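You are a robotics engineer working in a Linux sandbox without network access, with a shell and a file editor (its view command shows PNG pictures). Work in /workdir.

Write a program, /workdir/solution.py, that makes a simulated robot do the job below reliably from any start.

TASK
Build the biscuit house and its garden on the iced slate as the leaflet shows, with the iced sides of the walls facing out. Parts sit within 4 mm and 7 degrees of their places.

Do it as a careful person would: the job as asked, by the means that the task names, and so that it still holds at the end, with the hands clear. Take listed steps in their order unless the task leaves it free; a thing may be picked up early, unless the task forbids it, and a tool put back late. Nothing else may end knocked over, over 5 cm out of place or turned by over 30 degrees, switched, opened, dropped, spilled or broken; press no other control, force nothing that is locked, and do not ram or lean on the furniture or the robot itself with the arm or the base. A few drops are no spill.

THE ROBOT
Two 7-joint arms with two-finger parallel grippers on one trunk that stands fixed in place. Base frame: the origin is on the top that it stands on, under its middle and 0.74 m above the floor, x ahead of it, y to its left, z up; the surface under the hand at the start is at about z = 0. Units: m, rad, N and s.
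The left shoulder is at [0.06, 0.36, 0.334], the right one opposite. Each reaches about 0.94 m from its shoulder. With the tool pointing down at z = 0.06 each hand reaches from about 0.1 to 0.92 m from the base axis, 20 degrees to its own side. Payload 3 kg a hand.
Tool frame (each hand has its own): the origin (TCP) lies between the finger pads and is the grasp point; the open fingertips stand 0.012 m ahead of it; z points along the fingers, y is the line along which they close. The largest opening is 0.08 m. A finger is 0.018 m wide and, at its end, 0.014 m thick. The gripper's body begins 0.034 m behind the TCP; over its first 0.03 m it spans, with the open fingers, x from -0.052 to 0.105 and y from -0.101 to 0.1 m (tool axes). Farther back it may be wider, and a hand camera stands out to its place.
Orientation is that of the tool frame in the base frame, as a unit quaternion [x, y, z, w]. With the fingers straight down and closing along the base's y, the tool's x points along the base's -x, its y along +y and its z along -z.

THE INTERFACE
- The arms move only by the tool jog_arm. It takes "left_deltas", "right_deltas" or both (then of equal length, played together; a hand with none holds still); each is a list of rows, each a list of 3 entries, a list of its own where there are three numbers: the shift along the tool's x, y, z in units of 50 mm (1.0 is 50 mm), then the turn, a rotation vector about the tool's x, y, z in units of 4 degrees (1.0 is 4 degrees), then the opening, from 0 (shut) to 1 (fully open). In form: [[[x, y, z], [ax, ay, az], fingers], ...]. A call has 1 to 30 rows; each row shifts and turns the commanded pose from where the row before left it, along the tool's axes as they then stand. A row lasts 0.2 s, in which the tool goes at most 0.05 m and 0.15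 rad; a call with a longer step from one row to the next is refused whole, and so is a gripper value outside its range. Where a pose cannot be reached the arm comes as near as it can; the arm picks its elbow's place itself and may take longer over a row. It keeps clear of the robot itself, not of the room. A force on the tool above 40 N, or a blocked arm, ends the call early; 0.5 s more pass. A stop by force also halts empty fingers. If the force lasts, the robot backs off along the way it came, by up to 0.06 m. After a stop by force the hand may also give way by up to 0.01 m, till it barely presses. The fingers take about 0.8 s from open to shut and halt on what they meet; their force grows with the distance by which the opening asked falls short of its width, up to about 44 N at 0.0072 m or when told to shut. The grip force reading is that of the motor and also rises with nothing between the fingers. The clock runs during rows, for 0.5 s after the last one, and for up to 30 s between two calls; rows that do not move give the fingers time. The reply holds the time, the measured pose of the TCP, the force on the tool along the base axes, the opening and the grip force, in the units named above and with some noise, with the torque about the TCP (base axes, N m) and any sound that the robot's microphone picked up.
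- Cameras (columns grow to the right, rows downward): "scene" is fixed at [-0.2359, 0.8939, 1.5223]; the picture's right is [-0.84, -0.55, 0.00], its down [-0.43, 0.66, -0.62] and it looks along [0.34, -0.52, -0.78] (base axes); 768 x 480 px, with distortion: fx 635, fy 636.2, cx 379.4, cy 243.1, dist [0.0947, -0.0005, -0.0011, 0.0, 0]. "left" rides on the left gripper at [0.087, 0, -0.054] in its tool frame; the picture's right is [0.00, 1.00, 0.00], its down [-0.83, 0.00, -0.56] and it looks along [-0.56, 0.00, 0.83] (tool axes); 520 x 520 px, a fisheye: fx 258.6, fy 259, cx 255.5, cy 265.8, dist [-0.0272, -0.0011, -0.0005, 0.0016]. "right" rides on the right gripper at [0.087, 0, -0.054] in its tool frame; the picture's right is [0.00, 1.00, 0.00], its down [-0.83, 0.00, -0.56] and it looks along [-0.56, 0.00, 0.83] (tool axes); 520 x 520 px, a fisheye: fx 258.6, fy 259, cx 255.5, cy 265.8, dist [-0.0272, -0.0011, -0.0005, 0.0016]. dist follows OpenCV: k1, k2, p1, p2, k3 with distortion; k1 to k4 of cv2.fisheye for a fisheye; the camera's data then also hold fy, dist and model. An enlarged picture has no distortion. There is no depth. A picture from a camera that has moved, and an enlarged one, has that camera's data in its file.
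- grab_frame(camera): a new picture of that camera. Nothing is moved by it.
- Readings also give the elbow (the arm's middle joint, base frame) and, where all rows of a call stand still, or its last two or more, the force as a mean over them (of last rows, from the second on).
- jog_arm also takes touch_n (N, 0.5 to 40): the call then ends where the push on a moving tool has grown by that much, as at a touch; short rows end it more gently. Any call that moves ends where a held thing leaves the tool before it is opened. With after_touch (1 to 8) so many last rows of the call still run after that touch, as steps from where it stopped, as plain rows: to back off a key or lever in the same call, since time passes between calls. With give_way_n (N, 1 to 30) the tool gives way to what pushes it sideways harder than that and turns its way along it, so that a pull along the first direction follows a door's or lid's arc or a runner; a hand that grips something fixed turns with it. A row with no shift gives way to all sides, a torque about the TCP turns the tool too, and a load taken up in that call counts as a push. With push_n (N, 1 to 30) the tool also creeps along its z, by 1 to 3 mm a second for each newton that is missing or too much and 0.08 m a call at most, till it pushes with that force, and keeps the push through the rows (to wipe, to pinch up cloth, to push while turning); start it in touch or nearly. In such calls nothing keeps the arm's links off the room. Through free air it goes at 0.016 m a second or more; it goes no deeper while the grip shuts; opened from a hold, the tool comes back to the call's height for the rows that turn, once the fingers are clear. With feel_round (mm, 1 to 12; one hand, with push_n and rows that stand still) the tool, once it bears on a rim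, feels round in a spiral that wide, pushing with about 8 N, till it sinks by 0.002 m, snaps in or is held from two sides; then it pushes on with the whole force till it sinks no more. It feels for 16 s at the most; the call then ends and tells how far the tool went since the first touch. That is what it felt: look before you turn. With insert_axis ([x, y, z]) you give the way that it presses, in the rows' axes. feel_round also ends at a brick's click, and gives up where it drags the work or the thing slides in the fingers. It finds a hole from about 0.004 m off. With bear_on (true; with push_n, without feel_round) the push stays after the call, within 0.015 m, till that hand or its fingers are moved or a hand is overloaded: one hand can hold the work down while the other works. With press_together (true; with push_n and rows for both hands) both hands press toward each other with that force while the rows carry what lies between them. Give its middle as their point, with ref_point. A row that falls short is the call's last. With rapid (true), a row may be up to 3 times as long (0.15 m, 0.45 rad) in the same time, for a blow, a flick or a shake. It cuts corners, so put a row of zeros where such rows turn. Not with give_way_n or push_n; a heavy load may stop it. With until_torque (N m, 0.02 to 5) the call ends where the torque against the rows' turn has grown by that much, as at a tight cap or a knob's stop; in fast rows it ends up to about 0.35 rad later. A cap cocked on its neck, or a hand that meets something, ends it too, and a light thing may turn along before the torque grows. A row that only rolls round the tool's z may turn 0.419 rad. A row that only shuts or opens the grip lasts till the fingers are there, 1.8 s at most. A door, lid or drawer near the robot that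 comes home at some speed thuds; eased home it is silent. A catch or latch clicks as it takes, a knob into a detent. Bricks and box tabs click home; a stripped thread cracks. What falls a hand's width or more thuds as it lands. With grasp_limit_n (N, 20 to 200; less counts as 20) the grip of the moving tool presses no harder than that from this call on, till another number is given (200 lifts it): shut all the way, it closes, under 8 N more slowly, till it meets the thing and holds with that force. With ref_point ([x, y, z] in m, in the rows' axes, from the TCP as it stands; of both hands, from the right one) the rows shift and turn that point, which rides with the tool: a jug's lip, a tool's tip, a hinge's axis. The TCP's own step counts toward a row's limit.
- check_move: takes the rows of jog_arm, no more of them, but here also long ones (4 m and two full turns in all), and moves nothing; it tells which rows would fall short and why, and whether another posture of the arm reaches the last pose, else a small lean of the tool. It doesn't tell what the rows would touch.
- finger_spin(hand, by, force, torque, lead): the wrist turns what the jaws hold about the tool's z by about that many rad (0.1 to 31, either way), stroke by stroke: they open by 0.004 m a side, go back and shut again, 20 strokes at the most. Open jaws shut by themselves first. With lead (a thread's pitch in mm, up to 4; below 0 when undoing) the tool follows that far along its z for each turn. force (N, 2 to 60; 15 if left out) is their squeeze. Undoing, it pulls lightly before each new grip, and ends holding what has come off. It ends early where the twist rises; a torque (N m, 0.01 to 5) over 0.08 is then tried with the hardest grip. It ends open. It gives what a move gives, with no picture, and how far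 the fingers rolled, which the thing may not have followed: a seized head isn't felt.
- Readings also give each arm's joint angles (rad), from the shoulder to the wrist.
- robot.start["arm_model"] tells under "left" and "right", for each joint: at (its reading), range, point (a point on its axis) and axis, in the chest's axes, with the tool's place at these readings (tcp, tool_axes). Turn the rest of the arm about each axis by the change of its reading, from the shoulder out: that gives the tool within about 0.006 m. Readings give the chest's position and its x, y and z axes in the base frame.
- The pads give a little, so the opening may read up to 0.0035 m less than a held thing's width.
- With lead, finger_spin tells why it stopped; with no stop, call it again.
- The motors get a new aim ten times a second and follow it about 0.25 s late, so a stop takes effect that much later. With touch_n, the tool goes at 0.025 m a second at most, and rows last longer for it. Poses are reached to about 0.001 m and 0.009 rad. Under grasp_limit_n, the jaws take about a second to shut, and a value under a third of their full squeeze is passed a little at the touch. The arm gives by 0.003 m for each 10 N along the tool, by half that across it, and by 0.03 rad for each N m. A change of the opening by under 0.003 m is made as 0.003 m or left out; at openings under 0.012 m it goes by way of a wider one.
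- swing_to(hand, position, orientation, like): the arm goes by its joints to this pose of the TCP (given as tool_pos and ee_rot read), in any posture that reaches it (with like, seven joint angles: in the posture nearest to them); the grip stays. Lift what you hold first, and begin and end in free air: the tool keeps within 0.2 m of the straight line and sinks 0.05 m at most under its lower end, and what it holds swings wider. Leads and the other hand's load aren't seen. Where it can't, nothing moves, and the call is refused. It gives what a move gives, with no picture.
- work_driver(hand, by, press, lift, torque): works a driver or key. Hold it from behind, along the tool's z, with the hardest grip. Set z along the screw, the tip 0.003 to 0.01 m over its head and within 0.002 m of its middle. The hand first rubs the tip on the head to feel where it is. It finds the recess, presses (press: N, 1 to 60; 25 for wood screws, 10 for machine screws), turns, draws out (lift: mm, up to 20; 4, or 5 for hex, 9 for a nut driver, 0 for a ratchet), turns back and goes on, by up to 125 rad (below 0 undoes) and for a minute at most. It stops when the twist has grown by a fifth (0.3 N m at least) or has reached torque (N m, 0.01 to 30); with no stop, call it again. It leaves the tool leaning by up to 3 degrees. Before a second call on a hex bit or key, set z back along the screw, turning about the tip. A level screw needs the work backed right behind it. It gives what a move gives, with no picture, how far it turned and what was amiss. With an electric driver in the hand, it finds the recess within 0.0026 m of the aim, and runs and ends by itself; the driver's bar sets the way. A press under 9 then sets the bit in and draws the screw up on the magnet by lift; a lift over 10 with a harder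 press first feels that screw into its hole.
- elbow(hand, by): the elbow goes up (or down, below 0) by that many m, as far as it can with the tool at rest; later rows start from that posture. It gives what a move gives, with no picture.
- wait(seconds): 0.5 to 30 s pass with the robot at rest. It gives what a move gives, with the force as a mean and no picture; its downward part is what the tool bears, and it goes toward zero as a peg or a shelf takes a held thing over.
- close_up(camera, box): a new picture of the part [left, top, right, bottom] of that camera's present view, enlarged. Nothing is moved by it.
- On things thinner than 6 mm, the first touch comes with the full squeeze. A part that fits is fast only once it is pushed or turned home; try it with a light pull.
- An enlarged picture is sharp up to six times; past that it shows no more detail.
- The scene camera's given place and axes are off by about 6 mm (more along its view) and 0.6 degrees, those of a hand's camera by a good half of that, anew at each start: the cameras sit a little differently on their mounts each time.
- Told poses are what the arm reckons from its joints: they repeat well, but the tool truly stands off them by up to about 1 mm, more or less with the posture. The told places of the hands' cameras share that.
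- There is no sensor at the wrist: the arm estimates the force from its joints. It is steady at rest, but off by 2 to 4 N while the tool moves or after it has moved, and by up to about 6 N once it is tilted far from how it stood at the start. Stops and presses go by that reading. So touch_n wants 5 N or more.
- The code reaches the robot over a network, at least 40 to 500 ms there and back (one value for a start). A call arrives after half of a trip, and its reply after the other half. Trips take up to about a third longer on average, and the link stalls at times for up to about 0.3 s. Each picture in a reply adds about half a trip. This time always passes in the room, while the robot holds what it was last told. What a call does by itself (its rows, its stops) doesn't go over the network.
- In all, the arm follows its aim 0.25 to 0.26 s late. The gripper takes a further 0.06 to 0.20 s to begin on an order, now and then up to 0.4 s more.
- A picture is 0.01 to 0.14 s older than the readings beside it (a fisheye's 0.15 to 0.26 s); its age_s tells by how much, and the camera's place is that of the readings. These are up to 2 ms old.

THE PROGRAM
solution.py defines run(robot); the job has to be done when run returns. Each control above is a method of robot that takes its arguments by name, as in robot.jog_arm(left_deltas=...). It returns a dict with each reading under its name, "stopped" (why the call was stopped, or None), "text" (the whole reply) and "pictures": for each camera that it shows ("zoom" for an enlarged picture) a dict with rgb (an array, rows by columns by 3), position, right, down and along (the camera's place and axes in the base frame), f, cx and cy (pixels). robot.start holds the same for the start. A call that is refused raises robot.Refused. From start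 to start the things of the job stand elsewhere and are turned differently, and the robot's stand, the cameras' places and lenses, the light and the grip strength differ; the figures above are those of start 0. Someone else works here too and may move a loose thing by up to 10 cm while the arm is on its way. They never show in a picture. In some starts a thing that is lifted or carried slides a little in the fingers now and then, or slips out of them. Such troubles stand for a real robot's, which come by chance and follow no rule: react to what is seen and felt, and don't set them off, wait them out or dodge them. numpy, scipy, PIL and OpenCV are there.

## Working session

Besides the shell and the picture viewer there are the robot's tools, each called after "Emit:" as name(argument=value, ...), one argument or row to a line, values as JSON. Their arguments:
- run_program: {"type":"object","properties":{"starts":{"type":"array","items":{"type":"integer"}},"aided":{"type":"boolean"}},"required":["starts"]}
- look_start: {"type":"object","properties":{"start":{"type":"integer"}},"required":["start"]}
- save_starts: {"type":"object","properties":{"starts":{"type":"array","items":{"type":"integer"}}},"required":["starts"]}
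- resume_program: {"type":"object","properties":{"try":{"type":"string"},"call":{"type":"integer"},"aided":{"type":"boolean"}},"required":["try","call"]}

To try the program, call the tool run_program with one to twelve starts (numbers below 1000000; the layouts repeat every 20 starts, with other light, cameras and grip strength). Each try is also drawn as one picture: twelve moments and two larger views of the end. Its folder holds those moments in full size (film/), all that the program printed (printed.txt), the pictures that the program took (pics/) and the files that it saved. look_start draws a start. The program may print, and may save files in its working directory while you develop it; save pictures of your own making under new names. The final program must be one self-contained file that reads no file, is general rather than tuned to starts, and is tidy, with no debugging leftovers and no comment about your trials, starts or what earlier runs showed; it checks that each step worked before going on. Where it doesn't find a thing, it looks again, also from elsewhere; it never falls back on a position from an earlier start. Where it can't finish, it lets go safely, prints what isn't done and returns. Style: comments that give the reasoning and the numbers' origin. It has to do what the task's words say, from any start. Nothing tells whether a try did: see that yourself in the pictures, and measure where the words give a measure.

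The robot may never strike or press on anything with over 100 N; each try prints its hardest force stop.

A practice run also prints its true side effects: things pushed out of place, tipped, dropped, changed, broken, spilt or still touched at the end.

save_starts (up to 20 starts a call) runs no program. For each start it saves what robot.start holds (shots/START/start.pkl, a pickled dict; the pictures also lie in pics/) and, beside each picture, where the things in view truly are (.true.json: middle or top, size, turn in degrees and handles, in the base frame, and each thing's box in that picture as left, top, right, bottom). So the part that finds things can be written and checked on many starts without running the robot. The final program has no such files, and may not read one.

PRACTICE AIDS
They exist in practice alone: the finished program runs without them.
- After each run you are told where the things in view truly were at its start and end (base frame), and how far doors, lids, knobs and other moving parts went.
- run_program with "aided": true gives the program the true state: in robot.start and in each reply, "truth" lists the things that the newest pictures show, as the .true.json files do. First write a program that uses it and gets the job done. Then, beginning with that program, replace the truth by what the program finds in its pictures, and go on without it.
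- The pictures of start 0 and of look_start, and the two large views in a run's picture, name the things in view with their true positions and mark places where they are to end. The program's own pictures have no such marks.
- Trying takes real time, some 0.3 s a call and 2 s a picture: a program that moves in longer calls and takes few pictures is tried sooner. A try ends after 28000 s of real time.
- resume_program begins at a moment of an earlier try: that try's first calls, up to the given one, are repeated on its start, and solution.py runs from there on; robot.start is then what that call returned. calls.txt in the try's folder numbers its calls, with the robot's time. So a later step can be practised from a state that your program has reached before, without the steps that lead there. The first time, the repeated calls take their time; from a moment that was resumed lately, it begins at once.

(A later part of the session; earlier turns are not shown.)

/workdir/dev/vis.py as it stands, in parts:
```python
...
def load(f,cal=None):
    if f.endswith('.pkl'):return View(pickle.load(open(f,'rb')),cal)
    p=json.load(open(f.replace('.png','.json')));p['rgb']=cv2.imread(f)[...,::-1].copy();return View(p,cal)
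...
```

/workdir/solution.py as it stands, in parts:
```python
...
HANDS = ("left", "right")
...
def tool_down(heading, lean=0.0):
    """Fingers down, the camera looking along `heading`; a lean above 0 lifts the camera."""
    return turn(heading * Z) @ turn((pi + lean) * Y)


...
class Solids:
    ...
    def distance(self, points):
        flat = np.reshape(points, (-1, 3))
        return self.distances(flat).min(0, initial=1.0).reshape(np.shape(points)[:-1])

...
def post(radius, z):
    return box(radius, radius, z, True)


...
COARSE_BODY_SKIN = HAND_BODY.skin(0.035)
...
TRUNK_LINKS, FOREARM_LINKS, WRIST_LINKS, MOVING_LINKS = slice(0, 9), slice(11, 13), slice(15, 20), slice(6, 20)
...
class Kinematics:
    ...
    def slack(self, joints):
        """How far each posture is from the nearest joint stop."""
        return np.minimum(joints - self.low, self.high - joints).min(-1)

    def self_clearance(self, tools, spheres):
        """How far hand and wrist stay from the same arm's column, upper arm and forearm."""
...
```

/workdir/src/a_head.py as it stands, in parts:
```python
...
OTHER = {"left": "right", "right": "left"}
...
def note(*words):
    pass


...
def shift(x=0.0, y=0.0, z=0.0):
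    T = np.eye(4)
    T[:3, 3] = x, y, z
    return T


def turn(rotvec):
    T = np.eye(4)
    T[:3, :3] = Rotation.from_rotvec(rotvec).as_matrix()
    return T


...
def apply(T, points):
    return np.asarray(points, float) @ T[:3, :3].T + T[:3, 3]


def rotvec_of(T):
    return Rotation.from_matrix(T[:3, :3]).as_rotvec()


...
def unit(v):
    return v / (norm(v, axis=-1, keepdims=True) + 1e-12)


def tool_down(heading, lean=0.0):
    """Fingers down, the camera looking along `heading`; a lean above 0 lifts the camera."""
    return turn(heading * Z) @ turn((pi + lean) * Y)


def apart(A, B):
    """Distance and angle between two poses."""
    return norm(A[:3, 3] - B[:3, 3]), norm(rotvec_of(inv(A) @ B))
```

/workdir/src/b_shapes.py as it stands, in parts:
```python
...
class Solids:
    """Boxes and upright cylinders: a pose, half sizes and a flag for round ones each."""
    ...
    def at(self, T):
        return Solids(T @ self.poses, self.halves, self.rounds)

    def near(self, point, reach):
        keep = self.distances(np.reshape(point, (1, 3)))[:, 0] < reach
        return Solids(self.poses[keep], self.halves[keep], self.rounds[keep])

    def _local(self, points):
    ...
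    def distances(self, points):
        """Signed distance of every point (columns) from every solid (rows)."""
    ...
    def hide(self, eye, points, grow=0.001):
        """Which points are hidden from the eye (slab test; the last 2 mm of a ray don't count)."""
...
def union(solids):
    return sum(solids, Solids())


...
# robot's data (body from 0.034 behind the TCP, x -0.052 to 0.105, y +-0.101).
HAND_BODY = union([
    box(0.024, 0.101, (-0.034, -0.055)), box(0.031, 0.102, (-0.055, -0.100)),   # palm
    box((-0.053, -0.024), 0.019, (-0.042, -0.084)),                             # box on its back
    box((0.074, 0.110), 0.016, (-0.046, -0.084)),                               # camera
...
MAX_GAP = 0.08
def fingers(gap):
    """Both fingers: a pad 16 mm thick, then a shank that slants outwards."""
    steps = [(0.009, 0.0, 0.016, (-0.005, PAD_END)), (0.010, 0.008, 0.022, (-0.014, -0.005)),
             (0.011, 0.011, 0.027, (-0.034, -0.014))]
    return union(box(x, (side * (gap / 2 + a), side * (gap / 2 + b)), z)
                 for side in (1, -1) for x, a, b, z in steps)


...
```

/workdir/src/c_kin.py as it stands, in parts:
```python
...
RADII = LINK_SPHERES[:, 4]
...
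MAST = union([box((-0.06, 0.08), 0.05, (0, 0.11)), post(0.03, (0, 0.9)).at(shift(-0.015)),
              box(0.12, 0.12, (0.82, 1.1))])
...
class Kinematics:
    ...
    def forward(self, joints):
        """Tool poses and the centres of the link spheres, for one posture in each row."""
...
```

View /workdir/start0/pics/000_scene.png

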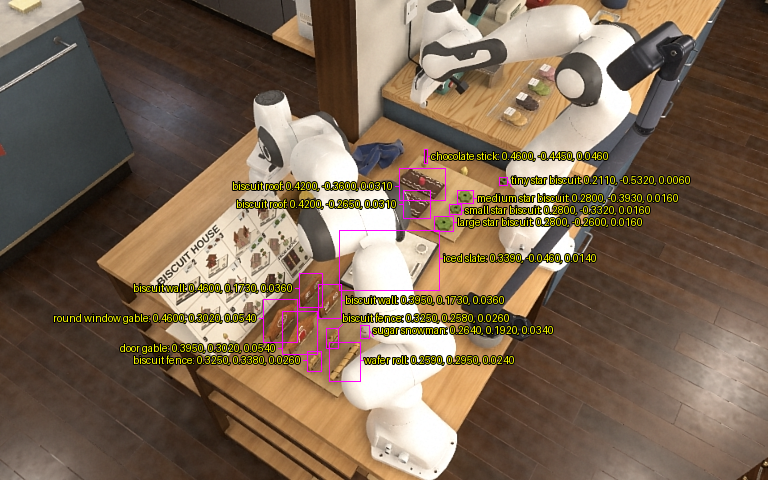

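```bash
cd /workdir && ls runs/* | head -120; cat shots/0/pics/*scene*.true.json | head -c 5000; cat dev/mont.py
```

```text
runs/002_start1:
pics

runs/003_start0:
calls.txt
film
film.png
pics
printed.txt
solution.py

runs/004_start0:
calls.txt
fence.pkl
fence.png
film
film.png
gable.pkl
gable.png
gable2.pkl
gable2.png
p10.pkl
p10.png
p3.pkl
p3.png
p4.pkl
p4.png
p5.pkl
p5.png
p8.pkl
p8.png
pa.pkl
pa.png
pf.pkl
pf.png
pics
printed.txt
roll.pkl
roll.png
roof.pkl
roof.png
roof2.pkl
roof2.png
slate.pkl
slate.png
slate2.pkl
slate2.png
snow.pkl
snow.png
solution.py
star.pkl
star.png
star2.pkl
star2.png
stick.pkl
stick.png
tip.pkl
tip.png
wall.pkl
wall.png

runs/005_start0:
calls.txt
film
film.png
pics
printed.txt
solution.py

runs/006_start0:
calls.txt
film
film.png
fing0.1.pkl
fing0.1.png
fing0.5.pkl
fing0.5.png
fing1.pkl
fing1.png
pics
printed.txt
s0_all.pkl
s0_all.png
s0_fence.pkl
s0_fence.png
s0_house.pkl
s0_house.png
s0_tree.pkl
s0_tree.png
s1_all.pkl
s1_all.png
s1_fence.pkl
s1_fence.png
s1_house.pkl
s1_house.png
s1_tree.pkl
s1_tree.png
s2_all.pkl
s2_all.png
s2_fence.pkl
s2_fence.png
s2_house.pkl
s2_house.png
s2_tree.pkl
s2_tree.png
s3_all.pkl
s3_all.png
s4_all.pkl
s4_all.png
s4_fence.pkl
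s4_fence.png
s4_house.pkl
s4_house.png
s4_tree.pkl
s4_tree.png
s5_all.pkl
s5_all.png
s6_all.pkl
s6_all.png
s6_fence.pkl
{"time_s": 0.0, "things": [{"name": "iced slate", "centre": [0.339, -0.046, 0.014], "size": [0.26, 0.2, 0.028], "yaw": -84.0, "tilt": 0, "foot_top_z": [0.0, 0.028], "box": [339, 230, 439, 290]}, {"name": "door gable", "centre": [0.395, 0.302, 0.054], "size": [0.14, 0.007, 0.088], "yaw": -90.0, "tilt": 0, "foot_top_z": [0.01, 0.098], "box": [282, 311, 317, 354]}, {"name": "biscuit wall", "centre": [0.395, 0.173, 0.036], "size": [0.092, 0.007, 0.052], "yaw": -90.0, "tilt": 0, "foot_top_z": [0.01, 0.062], "box": [318, 284, 341, 318]}, {"name": "biscuit roof", "centre": [0.42, -0.265, 0.031], "size": [0.07, 0.132, 0.026], "yaw": -90.0, "tilt": 0, "foot_top_z": [0.018, 0.044], "box": [403, 190, 430, 218]}, {"name": "biscuit fence", "centre": [0.325, 0.338, 0.026], "size": [0.05, 0.006, 0.032], "yaw": -90.0, "tilt": 0, "foot_top_z": [0.01, 0.042], "box": [307, 351, 321, 371]}, {"name": "round window gable", "centre": [0.46, 0.302, 0.054], "size": [0.14, 0.007, 0.088], "yaw": -90.0, "tilt": 0, "foot_top_z": [0.01, 0.098], "box": [263, 299, 297, 342]}, {"name": "biscuit wall", "centre": [0.46, 0.173, 0.036], "size": [0.092, 0.007, 0.052], "yaw": -90.0, "tilt": 0, "foot_top_z": [0.01, 0.062], "box": [299, 273, 322, 307]}, {"name": "biscuit roof", "centre": [0.42, -0.36, 0.031], "size": [0.07, 0.132, 0.026], "yaw": -90.0, "tilt": 0, "foot_top_z": [0.018, 0.044], "box": [399, 168, 445, 200]}, {"name": "biscuit fence", "centre": [0.325, 0.258, 0.026], "size": [0.05, 0.006, 0.032], "yaw": -90.0, "tilt": 0, "foot_top_z": [0.01, 0.042], "box": [326, 328, 338, 348]}, {"name": "wafer roll", "centre": [0.259, 0.295, 0.024], "size": [0.014, 0.12, 0.014], "yaw": 0.0, "tilt":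 11, "foot_top_z": [0.016, 0.032], "box": [329, 342, 360, 381]}, {"name": "sugar snowman", "centre": [0.264, 0.192, 0.034], "size": [0.027, 0.027, 0.048], "yaw": 148.0, "tilt": 0, "foot_top_z": [0.01, 0.058], "box": [360, 325, 369, 338]}, {"name": "chocolate stick", "centre": [0.46, -0.445, 0.046], "size": [0.008, 0.008, 0.072], "yaw": -90.0, "tilt": 0, "foot_top_z": [0.01, 0.082], "box": [424, 149, 427, 163]}, {"name": "large star biscuit", "centre": [0.28, -0.26, 0.016], "size": [0.05, 0.05, 0.011], "yaw": -90.0, "tilt": 0, "foot_top_z": [0.01, 0.021], "box": [434, 216, 453, 231]}, {"name": "medium star biscuit", "centre": [0.28, -0.393, 0.016], "size": [0.042, 0.042, 0.011], "yaw": -90.0, "tilt": 0, "foot_top_z": [0.01, 0.021], "box": [457, 190, 473, 203]}, {"name": "small star biscuit", "centre": [0.28, -0.332, 0.016], "size": [0.033, 0.033, 0.011], "yaw": -90.0, "tilt": 0, "foot_top_z": [0.01, 0.021], "box": [449, 204, 461, 214]}, {"name": "tiny star biscuit", "centre": [0.211, -0.532, 0.006], "size": [0.025, 0.025, 0.011], "yaw": -131.0, "tilt": 0, "foot_top_z": [0.0, 0.011], "box": [499, 177, 507, 185]}]}import sys
from PIL import Image, ImageDraw
def mont(files,out,cols=3,rot=0,size=None):
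    ims=[Image.open(f).convert('RGB') for f in files]
    if rot: ims=[i.rotate(rot) for i in ims]
    if size: ims=[i.resize((size,int(size*i.height/i.width)),Image.LANCZOS) for i in ims]
    w=max(i.width for i in ims);h=max(i.height for i in ims)
    rows=(len(ims)+cols-1)//cols
    m=Image.new('RGB',(w*min(cols,len(ims)),h*rows))
    for k,i in enumerate(ims):
        m.paste(i,((k%cols)*w,(k//cols)*h))
        ImageDraw.Draw(m).text(((k%cols)*w+3,(k//cols)*h+3),'/'.join(files[k].split('/')[-3:]).replace('pics/',''),fill=(255,255,0))
    m.save(out)
if __name__=='__main__':
    import argparse
    a=argparse.ArgumentParser();a.add_argument('f',nargs='+');a.add_argument('-c',type=int,default=3);a.add_argument('-r',type=int,default=0);a.add_argument('-s',type=int);a.add_argument('-o',default='/workdir/pics/m.png')
    a=a.parse_args();mont(a.f,a.o,a.c,a.r,a.s)
```

```bash
cd /workdir && ls runs/007_start0 runs/004_start0/pics runs/003_start0/pics | tr '\n' ' '; python3 dev/mont.py runs/004_start0/{slate,gable,gable2,wall,fence,roll,roof,star,stick,tip,snow,slate2}.png -c 4 -s 380 -r 180
```

```text
runs/003_start0/pics: 000_left.json 000_left.png 000_right.json 000_right.png 000_scene.json 000_scene.png 003_left.json 003_left.png 004_zoom.json 004_zoom.png 005_zoom.json 005_zoom.png 006_zoom.json 006_zoom.png 007_zoom.json 007_zoom.png 010_left.json 010_left.png  runs/004_start0/pics: 000_left.json 000_left.png 000_right.json 000_right.png 000_scene.json 000_scene.png 003_left.json 003_left.png 004_zoom.json 004_zoom.png 005_zoom.json 005_zoom.png 006_zoom.json 006_zoom.png 007_zoom.json 007_zoom.png 008_zoom.json 008_zoom.png 009_zoom.json 009_zoom.png 010_zoom.json 010_zoom.png 014_zoom.json 014_zoom.png 017_zoom.json 017_zoom.png 021_zoom.json 021_zoom.png 024_zoom.json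 024_zoom.png 028_zoom.json 028_zoom.png 031_zoom.json 031_zoom.png 036_zoom.json 036_zoom.png 040_zoom.json 040_zoom.png 045_zoom.json 045_zoom.png 049_zoom.json 049_zoom.png 052_zoom.json 052_zoom.png 056_zoom.json 056_zoom.png 060_zoom.json 060_zoom.png 063_zoom.json 063_zoom.png  runs/007_start0: a_all.pkl a_all.png a_corner.pkl a_corner.png a_fence.pkl a_fence.png b_all.pkl b_all.png b_corner.pkl b_corner.png b_fence.pkl b_fence.png b_sock.pkl b_sock.png c_all.pkl c_all.png c_fence.pkl c_fence.png c_ring.pkl c_ring.png c_sock.pkl c_sock.png calls.txt d_roof.pkl d_roof.png d_stick.pkl d_stick.png e_roof.pkl e_roof.png e_stick.pkl e_stick.png f_roof.pkl f_roof.png f_star.pkl f_star.png film film.png g_star.pkl g_star.png g_tiny.pkl g_tiny.png g_tip.pkl g_tip.png h_fence.pkl h_fence.png h_gable.pkl h_gable.png h_snow.pkl h_snow.png h_wall.pkl h_wall.png i_fence.pkl i_fence.png i_roll.pkl i_roll.png i_snow.pkl i_snow.png i_wall.pkl i_wall.png j_fence.pkl j_fence.png j_gable.pkl j_gable.png j_wall.pkl j_wall.png k_fing.pkl k_fing.png k_hand.pkl k_hand.png l_fing.pkl l_fing.png l_hand.pkl l_hand.png pics printed.txt solution.py 
```

View /workdir/pics/m.png

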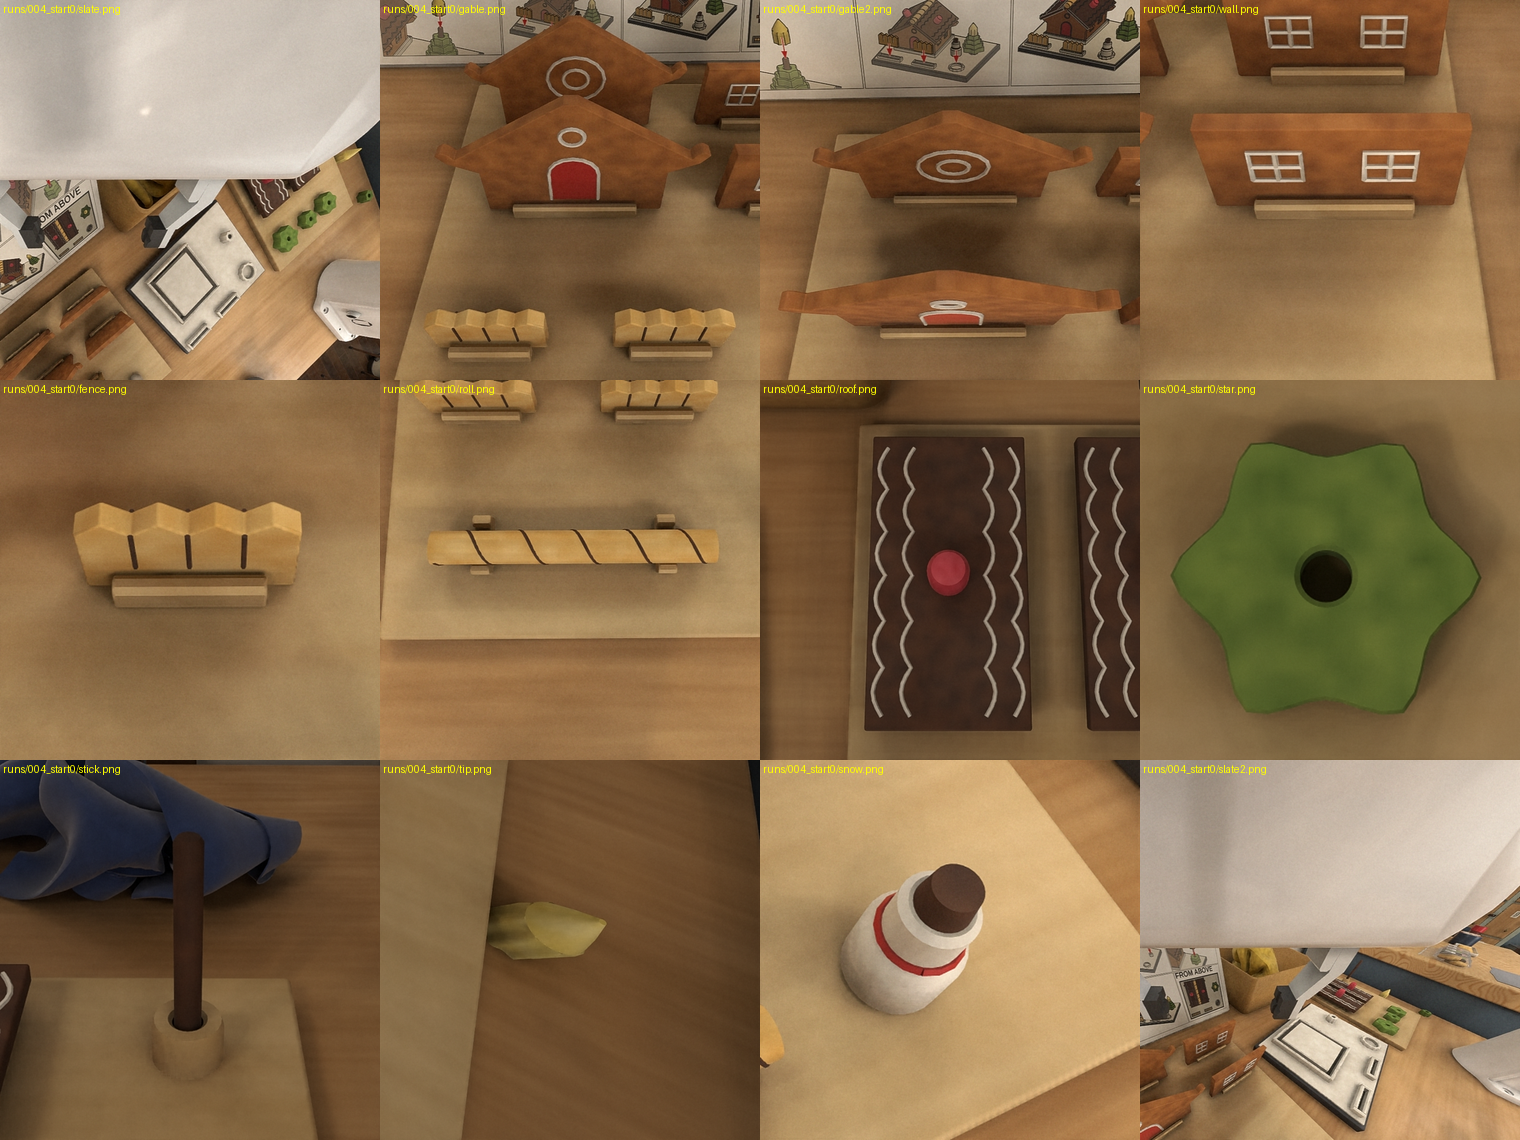

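```bash
cd /workdir && cat runs/004_start0/pics/003_left.json; echo; cat runs/004_start0/pics/014_zoom.json; echo; head -c 1500 runs/008_start0/printed.txt; echo; head -20 runs/008_start0/calls.txt | cut -c1-250; python3 -c "
import pickle
s=pickle.load(open('shots/3/start.pkl','rb'));print(s.keys());print({k:v for k,v in s['pictures']['left'].items() if k!='rgb'});print(s['arm_model']['left']['range'],s['arm_model']['right']['range'])"; cat dev/e6.py | head -50
```

```text
{"position": [0.3996, 0.2608, 0.2908], "right": [0.0065, 1.0, -0.0008], "down": [0.4972, -0.0025, 0.8676], "along": [0.8676, -0.006, -0.4972], "f": 258.6, "cx": 255.5, "cy": 265.8, "fy": 259.0, "dist": [-0.0272, -0.0011, -0.0005, 0.0016], "model": "fisheye", "age_s": 0.193}
{"position": [0.2711, 0.2941, 0.2247], "right": [0.0011, 1.0, 0.0007], "down": [0.6674, -0.0012, 0.7447], "along": [0.7447, -0.0004, -0.6674], "f": 556.1, "cx": 234.0, "cy": 416.9, "age_s": 0.188}

1 2.6 s swing_to
2 4.1 s swing_to
3 4.3 s check_move
4 5.7 s jog_arm
5 7.2 s jog_arm
6 8.1 s swing_to
7 8.3 s check_move
8 9.7 s jog_arm
9 11.2 s jog_arm
10 15.9 s swing_to
11 16.1 s check_move
12 17.5 s jog_arm
13 19.0 s jog_arm
14 20.5 s swing_to
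15 20.6 s check_move
16 21.5 s jog_arm
17 22.9 s jog_arm
18 27.7 s swing_to
19 27.8 s check_move
20 29.1 s jog_arm
dict_keys(['stopped', 'text', 'clock', 'left_tool_pos', 'left_ee_rot', 'left_ft_force', 'left_moment', 'left_finger_gap', 'left_finger_force', 'left_joint angles', 'left_elbow', 'right_tool_pos', 'right_ee_rot', 'right_ft_force', 'right_moment', 'right_finger_gap', 'right_finger_force', 'right_joint angles', 'right_elbow', 'chest position', 'chest axes', 'pictures', 'arm_model'])
{'position': array([0.4762, 0.2112, 0.3473]), 'right': array([-6.e-04,  1.e+00, -9.e-04]), 'down': array([0.8266, 0.001 , 0.5628]), 'along': array([ 5.628e-01, -5.000e-04, -8.266e-01]), 'f': 258.6, 'cx': 255.5, 'cy': 265.8, 'fy': 259.0, 'dist': array([-0.0272, -0.0011, -0.0005,  0.0016]), 'model': 'fisheye', 'age_s': 0.233}
[[-2.86234, 2.86234], [-1.72788, 1.72788], [-2.86234, 2.86234], [0.10472, 3.03687], [-2.86234, 2.86234], [-0.57596, 3.12414], [-3.64774, 2.07694]] [[-2.86234, 2.86234], [-1.72788, 1.72788], [-2.86234, 2.86234], [0.10472, 3.03687], [-2.86234, 2.86234], [-0.57596, 3.12414], [-3.64774, 2.07694]]

import time,pickle
def run(robot):
    K={h:Kinematics(h,robot.start) for h in HANDS}
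    log=open('log.txt','w')
    def swing(h,T,q):
        t=time.time()
        try:
            r=robot.swing_to(hand=h,position=list(map(float,T[:3,3])),orientation=list(map(float,Rotation.from_matrix(T[:3,:3]).as_quat())),like=list(map(float,q)))
        except robot.Refused as e:
            print('  REFUSED',e,file=log);return None
        print('  got',r[h+'_joint angles'],'dq',np.abs(r[h+'_joint angles']-q).max().round(2),'err',((r[h+'_tool_pos']-T[:3,3])*1e3).round(1),r['clock'],r['stopped'],r['text'].split('clock')[0],round(time.time()-t,1),file=log);return r
    def best(h,T,flip):
        Q=K[h].postures(T,400);Q=Q[(np.abs(Q[:,4])>1.6)==flip]
        if not len(Q):return None,0
        c=K[h].self_clearance(*K[h].forward(Q));s=K[h].slack(Q)
        i=np.argmax(np.minimum(s,.25)+np.minimum(c,.06)*3-.05*np.abs(Q[:,2])-.03*np.abs(Q[:,0]));return Q[i],c[i]
    T=shift(.38,.45,.4)@tool_down(0);swing('left',T,best('left',T,False)[0])
    for x,y,hd,lean,flip in[(.40,-.3,0,0,False),(.33,-.33,180,30,False),(.26,-.36,180,30,False),(.23,-.39,180,30,False),(.19,-.40,170,40,False),(.40,-.3,0,0,False),(.30,-.33,0,0,True),(.26,-.33,0,0,True),(.23,-.36,0,0,True),(.23,-.36,180,10,True),(.20,-.38,180,15,True),(.20,-.38,90,0,True)]:
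        T=shift(x,y,.10 if x<.35 else .2)@tool_down(radians(hd),radians(lean));q,c=best('right',T,flip)
        print(x,y,hd,lean,flip,None if q is None else q.round(2),round(c,3),file=log)
        if q is None:continue
        r=swing('right',T,q)
        if r is None:continue
        d=list(map(float,T[:3,:3].T@[0,0,-.2]))
        print('  chk',robot.check_move(right_deltas=[[d,[0,0,0],1.]]*8)['text'],file=log)
        r=robot.jog_arm(right_deltas=[[d,[0,0,0],1.]]*4);print('  down',r['right_joint angles'],((r['right_tool_pos']-T[:3,3])*1e3).round(1),r['clock'],r['text'].split('clock')[0],file=log)
        r=robot.jog_arm(right_deltas=[[[-v for v in d],[0,0,0],1.]]*4);print('  up  ',r['right_joint angles'],((r['right_tool_pos']-T[:3,3])*1e3).round(1),r['clock'],file=log)
    log.close()
```

View /workdir/runs/004_start0/pics/003_left.png

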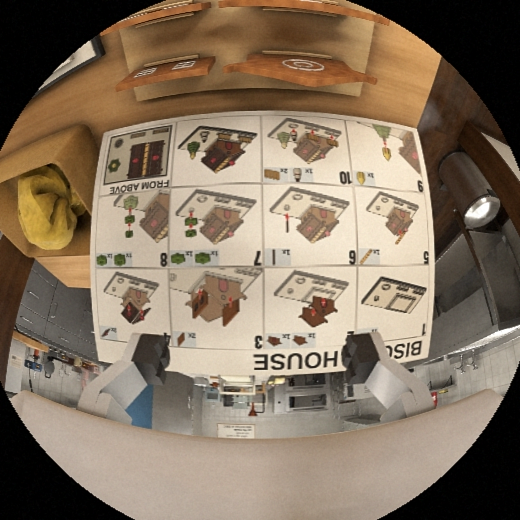

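```bash
cd /workdir && python3 - <<'EOF'
import re
p='src/a_head.py';s=open(p).read()
s=s.replace('''    """Fingers down, the camera looking along `heading`; a lean above 0 lifts the camera."""''','''    """Fingers down, the camera looking along `heading`; a lean above 0 tips the wrist that way."""''')
s=s.replace('''def apart(A, B):''','''def nudge(six):
    """The pose for a shift (first three numbers) and a rotation vector (last three)."""
    return shift(*six[:3]) @ turn(six[3:])


def blend(A, B, share):
    """The pose that lies so far on the straight way from A to B."""
    T = A @ turn(share * rotvec_of(inv(A) @ B))
    T[:3, 3] += share * (B[:3, 3] - A[:3, 3])
    return T


def apart(A, B):''')
open(p,'w').write(s)
EOF
cat > src/d_view.py <<'EOF'

# ---------------------------------------------------------------- pictures

IMAGE_CIRCLE = 270      # px; the fisheye's picture is black beyond about 285


class Lens:
    """A hand camera's projection: the fisheye, or the plain pinhole of an enlarged picture."""

    def __init__(self, picture):
        self.focal = np.array([picture["f"], picture.get("fy", picture["f"])])
        self.centre = np.array([picture["cx"], picture["cy"]])
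        self.size = np.array(picture["rgb"].shape[1::-1])
        self.bend = np.r_[picture["dist"][::-1], 1] if picture.get("model") == "fisheye" else None

    def project(self, local):
        if self.bend is None:
            return self.centre + self.focal * local[..., :2] / np.maximum(local[..., 2:], 1e-3)
        side = norm(local[..., :2], axis=-1, keepdims=True) + 1e-12
        angle = np.arctan2(side, local[..., 2:])
        return self.centre + self.focal * local[..., :2] * angle * np.polyval(self.bend, angle ** 2) / side

    def rays(self, pixels):
        flat = (pixels - self.centre) / self.focal
        if self.bend is None:
            return unit(np.concatenate([flat, np.ones_like(flat[..., :1])], -1))
        angle = bent = norm(flat, axis=-1, keepdims=True)
        for _ in range(5):
            angle = bent / np.polyval(self.bend, angle ** 2)
        return np.concatenate([unit(flat) * np.sin(angle), np.cos(angle)], -1)

    def covers(self, pixels, margin=2):
        inside = ((pixels > margin) & (pixels < self.size - 1 - margin)).all(-1)
        return inside if self.bend is None else inside & (norm(pixels - self.centre, axis=-1) < IMAGE_CIRCLE)


def camera_pose(picture):
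    T = shift(*picture["position"])
    T[:3, :3] = Rotation.from_matrix(np.c_[picture["right"], picture["down"], picture["along"]]).as_matrix()
    return T


def sample(image, pixels):
    """The image at these pixels, interpolated. (OpenCV takes 32767 points a row at most.)"""
    flat = np.float32(pixels).reshape(-1, 2)
    rows = np.resize(flat, (len(flat) // 4096 + 1, 4096, 2))
    values = cv2.remap(image, rows, None, cv2.INTER_LINEAR, borderMode=cv2.BORDER_REPLICATE)
    return values.reshape(-1, *image.shape[2:])[:len(flat)].reshape(pixels.shape[:-1] + image.shape[2:])


class View:
    """A picture with its camera, and the robot's own bodies as they stood when it was taken."""

    def __init__(self, picture, eye, robot_bodies):
        self.rgb, self.lens, self.eye, self.robot_bodies = picture["rgb"], Lens(picture), eye, robot_bodies
        self.told = camera_pose(picture)
        self.tool = self.told @ inv(eye.mount)
        self.camera = self.told @ eye.correction

    @property
    def position(self):
        return self.camera[:3, 3]

    def project(self, points):
        return self.lens.project((points - self.position) @ self.camera[:3, :3])

    def pixel_size(self, point):
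        """What one pixel measures at that point."""
        return norm(point - self.position) / self.lens.focal[0]

    def sees(self, points, solids=Solids()):
        return self.lens.covers(self.project(points)) & ~(self.robot_bodies + solids).hide(self.position, points)


class Eye:
    """A hand camera: where it is said to sit on the tool, and what calibration adds to that."""

    def __init__(self, picture, tool):
        self.lens, self.mount = Lens(picture), inv(tool) @ camera_pose(picture)
        self.correction = np.eye(4)
        self.white = np.ones(3, np.float32)

    def box_round(self, points, tool):
        """The square of the fisheye's picture that holds these points; 90 px is the sharpest."""
        pixels = self.lens.project(apply(inv(tool @ self.mount @ self.correction), points))
        low, high = pixels.min(0), pixels.max(0)
        half = np.clip((high - low).max() / 2 + 4, 45, self.lens.size.min() / 2)
        middle = np.clip((low + high) / 2, half, self.lens.size - half)
        return [int(v) for v in np.r_[middle - half, middle + half]]
EOF
cat > src/e_arm.py <<'EOF'

# ---------------------------------------------------------------- the robot's controls

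ROW_SHIFT, ROW_TURN = 0.05, radians(4)      # the units of jog_arm's rows
FAST, SLOW, CREEP = 0.03, 0.004, 0.001      # m per row of 0.2 s
GUARD = 7.0         # N; the force reading wanders by up to 4 N while the arm moves
GRIP_FORCE = 20     # N; the gentlest grip there is, as everything here is food


class Arm:
    """One arm's state and its moves. Moves are made relative to the measured pose, which takes
    out the offset of about 1 mm between the commanded pose and the reached one."""

    def __init__(self, hand, robot, arms):
        self.hand, self.robot, self.arms = hand, robot, arms
        self.kinematics = Kinematics(hand, robot.start)
        self.read(robot.start)
        self.eye = Eye(robot.start["pictures"][hand], self.pose)
        self.opening = self.gap
        self.load = None        # the part in the fingers
        self.grasp = None       # the tool's pose in that part's frame

    @property
    def other(self):
        return self.arms[OTHER[self.hand]]

    def read(self, reply):
        if self.hand + "_tool_pos" in reply:
            self.pose = shift(*reply[self.hand + "_tool_pos"])
            self.pose[:3, :3] = Rotation.from_quat(reply[self.hand + "_ee_rot"]).as_matrix()
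            self.joints = np.array(reply[self.hand + "_joint angles"], float)
            self.gap = float(reply[self.hand + "_finger_gap"])

    def call(self, control, **arguments):
        reply = getattr(self.robot, control)(**arguments)
        for arm in self.arms.values():
            arm.read(reply)
        return reply

    def bodies(self):
        """Hand and links as solids; a link's sphere becomes a cube a little smaller than it."""
        centres = self.kinematics.forward(self.joints)[1][0]
        links = Solids([shift(*c) for c in centres], np.outer(0.9 * RADII, np.ones(3)), 0 * RADII)
        return (HAND_BODY + fingers(self.gap)).at(self.pose) + links

    def rows(self, poses, pace):
        """Rows along straight pieces through these poses; a turn counts with a lever of 0.1 m."""
        rows, last = [], self.pose
        for start, end in zip([self.pose] + poses, poses):
            length, angle = apart(start, end)
            count = math.ceil(max(length / pace, angle / min(10 * pace, 0.14), 1e-6))
            for i in range(1, count + 1):
                pose = blend(start, end, i / count)
                step, last = inv(last) @ pose, pose
                rows.append([(step[:3, 3] / ROW_SHIFT).tolist(), (rotvec_of(step) / ROW_TURN).tolist(),
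                             self.opening / MAX_GAP])
        return rows

    def can_reach(self, *poses):
        rows = self.rows(list(poses), FAST)[:30]
        return "fall short" not in self.call("check_move", **{self.hand + "_deltas": rows})["text"]

    def move(self, *poses, pace=FAST, guard=None):
        """Goes through the poses; tells whether it got to the last one without being stopped."""
        rows = self.rows(list(poses), pace)
        options = {"touch_n": guard} if guard else {}
        for first in range(0, len(rows), 30):
            reply = self.call("jog_arm", **{self.hand + "_deltas": rows[first:first + 30]}, **options)
            if reply["stopped"]:
                note("stopped", self.hand, reply["stopped"], np.round(self.pose[:3, 3] - poses[-1][:3, 3], 4))
                return False
        length, angle = apart(self.pose, poses[-1])
        return length < 0.006 and angle < radians(3)

    def settle(self, pose, within=0.0003):
        """Removes what is left of the error; the joints stick and slip by about 0.3 mm."""
        for _ in range(4):
            length, angle = apart(self.pose, pose)
            if length < within and angle < radians(0.25):
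                break
            self.move(pose, pace=SLOW)

    def swing(self, joints):
        """Goes to a posture by the joints; tells whether it arrived."""
        pose = self.kinematics.forward(joints)[0][0]
        try:
            self.call("swing_to", hand=self.hand, position=pose[:3, 3].tolist(), like=joints.tolist(),
                      orientation=Rotation.from_matrix(pose[:3, :3]).as_quat().tolist())
        except self.robot.Refused as refusal:
            note("refused", refusal)
            return False
        return apart(self.pose, pose)[0] < 0.01

    def set_fingers(self, opening):
        self.opening = float(np.clip(opening, 0, MAX_GAP))
        still = [[0, 0, 0], [0, 0, 0], self.opening / MAX_GAP]
        self.call("jog_arm", **{self.hand + "_deltas": [still] * 4}, grasp_limit_n=GRIP_FORCE)

    def snap(self, points=None):
        """A picture, enlarged to these points unless they fill most of the fisheye anyway."""
        box = None if points is None else self.eye.box_round(points, self.pose)
        if box is None or box[2] - box[0] > 300:
            picture = self.call("grab_frame", camera=self.hand)["pictures"][self.hand]
        else:
            picture = self.call("close_up", camera=self.hand, box=box)["pictures"]["zoom"]
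        own_hand = (PALM + fingers(self.gap)).at(self.pose)
        return View(picture, self.eye, own_hand + self.bodies().beyond(self.pose[:3, 3], 0.25) + MAST
                    + self.other.bodies())
EOF
python3 - <<'EOF'
p='/workdir/src/b_shapes.py';s=open(p).read()
s=s.replace('''    def near(self, point, reach):
        keep = self.distances(np.reshape(point, (1, 3)))[:, 0] < reach
        return Solids(self.poses[keep], self.halves[keep], self.rounds[keep])
''','''    def only(self, keep):
        return Solids(self.poses[keep], self.halves[keep], self.rounds[keep])

    def near(self, point, reach):
        return self.only(self.distances(point[None])[:, 0] < reach)

    def beyond(self, point, reach):
        return self.only(self.distances(point[None])[:, 0] >= reach)
''')
s=s.replace('''HAND_BODY = union([
    box(0.024, 0.101, (-0.034, -0.055)), box(0.031, 0.102, (-0.055, -0.100)),   # palm
''','''PALM = box(0.024, 0.101, (-0.034, -0.055)) + box(0.031, 0.102, (-0.055, -0.100))
HAND_BODY = union([
    PALM,
''')
open(p,'w').write(s)
EOF
python3 - <<'EOF'
import json,glob
for s in range(20):
    t=json.load(open(glob.glob(f'/workdir/shots/{s}/pics/*scene*.true.json')[0]))['things']
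    al={}
    for f in glob.glob(f'/workdir/shots/{s}/pics/*.true.json'):
        for x in json.load(open(f))['things']: al[(x['name'],tuple(x['centre']))]=x
    print(s,len(al),' '.join('%s(%.3f,%.3f,%.3f|%d,%d)'%(k[0].replace('biscuit','').strip()[:6],*k[1],v['yaw'],v['tilt']) for k,v in sorted(al.items()) if any(w in k[0] for w in('slate','star','snow','tip'))))
EOF
```

```text
0 16 iced s(0.339,-0.046,0.014|-84,0) large (0.280,-0.260,0.016|-90,0) medium(0.280,-0.393,0.016|-90,0) small (0.280,-0.332,0.016|-90,0) sugar (0.264,0.192,0.034|148,0) tiny s(0.211,-0.532,0.006|-131,0)
1 16 iced s(0.332,-0.046,0.014|-100,0) large (0.395,-0.449,0.016|-169,0) medium(0.238,-0.528,0.006|179,0) small (0.258,-0.340,0.016|176,0) sugar (0.160,0.254,0.024|111,0) tiny s(0.280,-0.450,0.016|-90,0)
2 16 iced s(0.279,-0.038,0.014|95,0) large (0.289,-0.237,0.016|88,0) medium(0.280,-0.393,0.016|-90,0) mering(0.495,-0.454,0.027|-161,0) small (0.280,-0.332,0.016|-90,0) tiny s(0.256,-0.534,0.006|-76,0)
3 16 iced s(0.344,0.045,0.014|-92,0) large (0.281,-0.138,0.016|-73,0) medium(0.280,-0.293,0.016|-90,0) small (0.280,-0.232,0.016|-90,0) sugar (0.350,0.310,0.034|-4,0) tiny s(0.260,-0.351,0.016|-147,0)
4 16 iced s(0.322,0.051,0.014|-23,0) large (0.280,-0.160,0.016|-90,0) medium(0.280,-0.293,0.016|-90,0) mering(0.404,-0.349,0.027|149,0) small (0.280,-0.232,0.016|-90,0) tiny s(0.280,-0.350,0.016|-90,0)
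5 16 iced s(0.339,-0.048,0.014|91,0) large (0.266,-0.250,0.016|-73,0) medium(0.280,-0.393,0.016|-90,0) small (0.264,-0.323,0.016|-147,0) sugar (0.243,0.164,0.034|28,0) tiny s(0.235,-0.529,0.006|-132,0)
6 16 iced s(0.333,0.065,0.014|-92,0) large (0.284,-0.123,0.016|92,0) medium(0.280,-0.293,0.016|-90,0) small (0.265,-0.231,0.016|146,0) sugar (0.320,0.499,0.024|-10,0) tiny s(0.280,-0.350,0.016|-90,0)
7 16 iced s(0.318,0.052,0.014|-28,0) large (0.280,-0.160,0.016|-90,0) medium(0.237,-0.427,0.006|137,0) small (0.264,-0.229,0.016|-63,0) sugar (0.261,0.268,0.034|44,0) tiny s(0.269,-0.342,0.016|16,0)
8 16 iced s(0.359,0.054,0.014|-100,0) large (0.304,-0.154,0.016|167,0) medium(0.212,-0.448,0.006|-43,0) small (0.280,-0.232,0.016|-90,0) sugar (0.319,0.260,0.034|-177,0) tiny s(0.269,-0.347,0.016|-123,0)
9 16 iced s(0.307,0.062,0.014|175,0) large (0.298,-0.151,0.016|34,0) medium(0.276,-0.277,0.016|-89,0) small (0.275,-0.216,0.016|-89,0) sugar (0.240,0.276,0.034|37,0) tiny s(0.265,-0.440,0.006|122,0)
10 16 iced s(0.266,0.060,0.014|-22,0) large (0.280,-0.160,0.016|-90,0) medium(0.280,-0.293,0.016|-90,0) small (0.280,-0.232,0.016|-90,0) sugar (0.350,0.278,0.034|-5,0) tiny s(0.280,-0.418,0.006|-46,0)
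11 16 iced s(0.282,-0.049,0.014|145,0) large (0.252,-0.259,0.016|-5,0) medium(0.266,-0.463,0.016|-103,0) mering(0.447,-0.517,0.010|-149,89) small (0.280,-0.332,0.016|-90,0) tiny s(0.272,-0.532,0.006|-6,0)
12 16 iced s(0.266,-0.045,0.014|178,0) large (0.273,-0.222,0.016|-102,0) medium(0.261,-0.524,0.006|-179,0) small (0.280,-0.332,0.016|-90,0) sugar (0.293,0.185,0.034|94,0) tiny s(0.280,-0.450,0.016|-90,0)
13 16 iced s(0.292,0.060,0.014|1,0) large (0.265,-0.117,0.015|-157,24) medium(0.280,-0.293,0.016|-90,0) mering(0.316,-0.357,0.027|-175,0) small (0.280,-0.232,0.016|-90,0) sugar (0.307,0.501,0.024|80,0)
14 16 iced s(0.329,0.071,0.014|-11,0) large (0.297,-0.154,0.016|85,0) medium(0.183,-0.427,0.006|145,0) small (0.280,-0.232,0.016|-90,0) sugar (0.362,0.504,0.024|6,0) tiny s(0.266,-0.323,0.016|-25,0)
15 16 iced s(0.299,0.005,0.014|-14,0) large (0.269,-0.200,0.016|-128,0) medium(0.263,-0.319,0.016|72,0) mering(0.461,-0.427,0.027|-60,0) small (0.252,-0.487,0.006|-135,0) tiny s(0.280,-0.400,0.016|-90,0)
16 16 iced s(0.264,0.073,0.014|12,0) large (0.251,-0.139,0.016|-161,0) medium(0.280,-0.293,0.016|-90,0) mering(0.319,-0.203,0.027|1,0) small (0.280,-0.232,0.016|-90,0) tiny s(0.279,-0.368,0.016|-130,0)
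17 16 iced s(0.281,-0.042,0.014|-168,0) large (0.233,-0.230,0.016|-113,0) medium(0.230,-0.393,0.016|-90,0) small (0.230,-0.332,0.016|-90,0) sugar (0.153,0.225,0.024|91,0) tiny s(0.230,-0.450,0.016|-90,0)
18 16 iced s(0.344,0.052,0.014|-100,0) large (0.280,-0.160,0.016|-90,0) medium(0.268,-0.429,0.006|97,0) small (0.280,-0.232,0.016|-90,0) sugar (0.312,0.250,0.034|-124,0) tiny s(0.261,-0.353,0.016|135,0)
19 16 iced s(0.336,0.063,0.014|9,0) large (0.454,-0.393,0.011|-13,12) medium(0.276,-0.427,0.006|-47,0) small (0.269,-0.213,0.016|-93,0) sugar (0.316,0.509,0.024|169,0) tiny s(0.264,-0.331,0.016|-93,0)
```

```bash
cd /workdir && cat > src/h_paths.py <<'EOF'

# ---------------------------------------------------------------- ways through the room

TRAVEL_HEIGHT = 0.24    # the finished house is 0.12 high, and a gable hangs 0.08 under the TCP
OPTICAL_AXIS = radians(56)      # below the horizon, with the fingers straight down


def viewpoint(arm, target, heading, pitch, distance):
    """The tool's pose that shows the target from this direction, leaning as little as it can."""
    lean = np.clip(0.0, pitch - OPTICAL_AXIS - radians(22), pitch - OPTICAL_AXIS + radians(8))
    T = tool_down(heading, lean)
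    sight = np.r_[math.cos(pitch) * np.array([math.cos(heading), math.sin(heading)]), -math.sin(pitch)]
    T[:3, 3] = target - distance * sight - T[:3, :3] @ arm.eye.mount[:3, 3]
    return T


def raised(pose, height):
    return shift(z=height) @ pose


def at_travel_height(pose):
    return raised(pose, max(0.0, TRAVEL_HEIGHT - pose[2, 3]))


def shortfall(value, wanted):
    """0 where the value is as wanted, rising to 1 where it is nil."""
    return np.clip(1 - value / wanted, 0, None) ** 2


def posture_chain(arm, poses, solids):
    """The best postures for straight moves through these poses, as (cost, postures), or None.

    During such moves the arm keeps near its present posture, so the first one decides them all.
    """
    kinematics, chain = arm.kinematics, []
    for pose in poses:
        options = kinematics.postures(pose)
        if not len(options):
            return None
        chain.append(options[((chain[-1][:, None] - options) ** 2).sum(2).argmin(1)] if chain else options)
    chain = np.stack(chain, 1)
    chain = chain[(kinematics.slack(chain).min(1) > 0.07)
                  & (np.abs(np.diff(chain, axis=1)).max((1, 2), initial=0) < 1.1)][::2]
    if not len(chain):
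        return None
    flat = chain.reshape(-1, 7)
    tools, spheres = kinematics.forward(flat)
    own = kinematics.self_clearance(tools, spheres) - 0.03      # the robot itself stops at about 0.025
    links = (solids.distance(spheres[:, MOVING_LINKS]) - RADII[MOVING_LINKS]).min(1) - 0.01
    cost = (flat ** 2 @ [0.04, 0, 0.12, 0, 0.15, 0, 0] + shortfall(kinematics.slack(flat), 0.35)
            + 2 * shortfall(own, 0.04) + 2 * shortfall(links, 0.04))
    cost[(own < 0) | (links < 0)] = np.inf
    cost = cost.reshape(chain.shape[:2]).max(1) + 0.02 * norm(chain[:, 0] - arm.joints, axis=1)
    return (cost.min(), chain[cost.argmin()]) if np.isfinite(cost.min()) else None


def clearance(arm, joints, solids):
    """How far hand, load and links stay from the solids and from the arm itself, for each posture."""
    tools, spheres = arm.kinematics.forward(joints)
    skin = np.r_[COARSE_BODY_SKIN, fingers(arm.gap).skin(0.05)]
    if arm.load:
        skin = np.r_[skin, apply(inv(arm.grasp), arm.load.kind.skin[::3])]
    points = skin @ np.swapaxes(tools[:, :3, :3], 1, 2) + tools[:, None, :3, 3]
    return np.min([solids.distance(points).min(1), arm.kinematics.self_clearance(tools, spheres),
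                   (solids.distance(spheres[:, MOVING_LINKS]) - RADII[MOVING_LINKS]).min(1)], 0)


def route(arm, goal, solids):
    """Postures that lead to the goal on straight lines between the joint angles, or None."""
    wanted = min(0.035, clearance(arm, [arm.joints, goal], solids).min() - 0.004)

    def is_free(a, b):
        return clearance(arm, np.linspace(a, b, int(norm(b - a) / 0.1) + 3), solids).min() > wanted

    if is_free(arm.joints, goal):
        return [goal]
    chance = np.random.default_rng(0)
    shares = chance.uniform(0.1, 0.9, (500, 7))
    spread = np.linspace(0.2, 0.9, len(shares))[:, None] * chance.normal(size=shares.shape)
    vias = np.clip(arm.joints + shares * (goal - arm.joints) + spread,
                   arm.kinematics.low + 0.1, arm.kinematics.high - 0.1)
    tools = arm.kinematics.forward(vias)[0]
    for via in vias[(tools[:, 2, 3] > TRAVEL_HEIGHT) & (tools[:, 0, 3] > 0.1)][:200]:
        if clearance(arm, via, solids)[0] > wanted + 0.01 and is_free(arm.joints, via) and is_free(via, goal):
            return [via, goal]
    return None


def pieces(arm, start, end):
    """Cuts a line in joint space so short that swing_to has no reason to leave it: the tool must
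    keep within 0.2 m of the straight way and sink less than 0.05 m."""
    path = arm.kinematics.forward(np.linspace(start, end, 11))[0][:, :3, 3]
    bow = norm(path - np.linspace(path[0], path[-1], 11), axis=1).max()
    if bow < 0.12 and path[:, 2].min() > min(path[0, 2], path[-1, 2]) - 0.03:
        return [end]
    return pieces(arm, start, (start + end) / 2) + pieces(arm, (start + end) / 2, end)


class Pilot:
    """Brings the arms from one place to another, clear of the scene and of each other."""

    def __init__(self, scene):
        self.scene = scene

    def fixed_solids(self, arm):
        """What this arm has to keep clear of wherever the other one is put."""
        column = post(0.09, (0, 0.42)).at(shift(*arm.other.kinematics.shoulder[:2]))
        return self.scene.solids() + MAST + column

    def go(self, arm, goal):
        self.rise(arm)
        postures = route(arm, goal, self.scene.solids() + MAST + arm.other.bodies())
        if postures is None:
            note("no route", arm.hand)
            return False
        return all(arm.swing(joints) for end in postures for joints in pieces(arm, arm.joints, end))

    def rise(self, arm):
        if arm.pose[2, 3] < TRAVEL_HEIGHT - 0.04:
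            arm.move(at_travel_height(arm.pose))

    def make_room(self, arm, postures):
        """Parks the other arm at its side of the bench if it is near any of these postures."""
        other = arm.other
        if clearance_between(arm, postures, other.bodies()) > 0.07:
            return
        side = np.sign(other.kinematics.shoulder[1])
        for x, y, z in ((0.36, 0.48, 0.42), (0.20, 0.70, 0.45), (0.02, 0.76, 0.45)):
            pose = shift(x, side * y, z) @ tool_down(side * radians(30))
            chain = posture_chain(other, [pose], self.fixed_solids(other) + arm.bodies())
            if chain and clearance_between(arm, postures, other.bodies(chain[1][0])) > 0.07 \
                    and self.go(other, chain[1][0]):
                return

    def visit(self, arm, postures):
        """Goes to the first posture, with room made for all of them."""
        self.make_room(arm, postures)
        if self.go(arm, postures[0]):
            return True
        self.make_room(arm, np.linspace(arm.joints, postures[0], 12))
        return self.go(arm, postures[0])

    def go_to_one_of(self, arm, poses, push_aside=True):
        """Goes to the best of these poses; those early in the list are preferred."""
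        solids = self.fixed_solids(arm) + (Solids() if push_aside else arm.other.bodies())
        options = []
        for rank, pose in enumerate(poses):
            chain = posture_chain(arm, [pose], solids)
            if chain and clearance(arm, chain[1], solids)[0] > 0.04:
                options.append((chain[0] + 0.15 * rank, rank, chain[1]))
            if options and min(options)[0] < 0.15 * rank:
                break
        return any(self.visit(arm, postures) if push_aside else self.go(arm, postures[0])
                   for _, _, postures in sorted(options)[:3])


def clearance_between(arm, postures, bodies):
    tools, spheres = arm.kinematics.forward(postures)
    points = COARSE_BODY_SKIN @ np.swapaxes(tools[:, :3, :3], 1, 2) + tools[:, None, :3, 3]
    return min(bodies.distance(points).min(), bodies.distance(tools[:, :3, 3]).min() - 0.05,
               (bodies.distance(spheres[:, MOVING_LINKS]) - RADII[MOVING_LINKS]).min())
EOF
python3 - <<'EOF'
p='/workdir/src/e_arm.py';s=open(p).read()
s=s.replace('''    def bodies(self):
        """Hand and links as solids; a link's sphere becomes a cube a little smaller than it."""
        centres = self.kinematics.forward(self.joints)[1][0]
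        links = Solids([shift(*c) for c in centres], np.outer(0.9 * RADII, np.ones(3)), 0 * RADII)
        return (HAND_BODY + fingers(self.gap)).at(self.pose) + links
''','''    def bodies(self, joints=None):
        """Hand and links as solids; a link's sphere becomes a cube a little smaller than it."""
        tools, spheres = self.kinematics.forward(self.joints if joints is None else joints)
        links = Solids([shift(*c) for c in spheres[0]], np.outer(0.9 * RADII, np.ones(3)), 0 * RADII)
        return (HAND_BODY + fingers(self.gap)).at(tools[0]) + links
''')
open(p,'w').write(s)
EOF
cat > dev/e7.py <<'EOF'

import pickle,time
LOG=open('log.txt','w')
def note(*w): print(*w,file=LOG,flush=True)
class Scene0:
    def solids(self):
        return union([box((0,1.2),1.2,(-.1,0.13)),box((0.6,1.2),1.2,(0,0.27)),box(1.2,(-1.2,-.55),(0,.3)),box((.66,1.2),(-1.2,-.30),(0,2))])
def run(robot):
    arms={}
    for h in HANDS: arms[h]=Arm(h,robot,arms)
    pilot=Pilot(Scene0())
    import json,glob,os
    st=int(os.getcwd().split('start')[-1].split('_')[0])%20
    T=[x for f in glob.glob(f'/workdir/shots/{st}/pics/*.true.json') for x in json.load(open(f))['things']]
    slate=np.array([x for x in T if x['name']=='iced slate'][0]['centre'])
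    views=[]
    def look(arm,tag,target,heading,pitch,dist,rad=None):
        t=time.process_time()
        c=[viewpoint(arm,np.array(target),radians(heading+dh),radians(pitch+dp),dist+dd) for dp,dd in((0,0),(8,0),(8,.05),(16,0)) for dh in(0,15,-15,30,-30)]
        ok=pilot.go_to_one_of(arm,c)
        note(arm.hand,tag,ok,arm.pose[:3,3].round(3),arm.joints,round(time.process_time()-t,2))
        if ok:
            views.append((arm.hand,tag,arm.snap()))
            if rad:
                views.append((arm.hand,tag+'z',arm.snap(np.array(target)+np.array([[rad,0,0],[-rad,0,0],[0,rad,0],[0,-rad,0]]))))
    for h,s in(('left',1),('right',-1)):
        a=arms[h]
        look(a,'mid',(.33,.0,0),-s*30,78,.42)
        for hd in(-s*130,-s*40,s*50):
            look(a,'cal',slate,hd,76,.33,.15)
        look(a,'b0',(.42,s*.27,0),0,58,.34,.17)
        look(a,'b1',(.36,s*.30,0),s*90,68,.36,.17)
        look(a,'b2',(.26,s*.40,0),-s*175,72,.36,.17)
        look(a,'b3',(.38,s*.38,0),-s*80,72,.36,.17)
    pickle.dump([(h,t,v.__dict__|{'lens':v.lens.__dict__,'eye':None,'robot_bodies':v.robot_bodies.__dict__}) for h,t,v in views],open('views.pkl','wb'))
EOF
cat src/[a-e]_*.py src/h_*.py dev/e7.py > solution.py && python3 -c "import solution"; rm -f log.txt
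```

```text
(no output)
```

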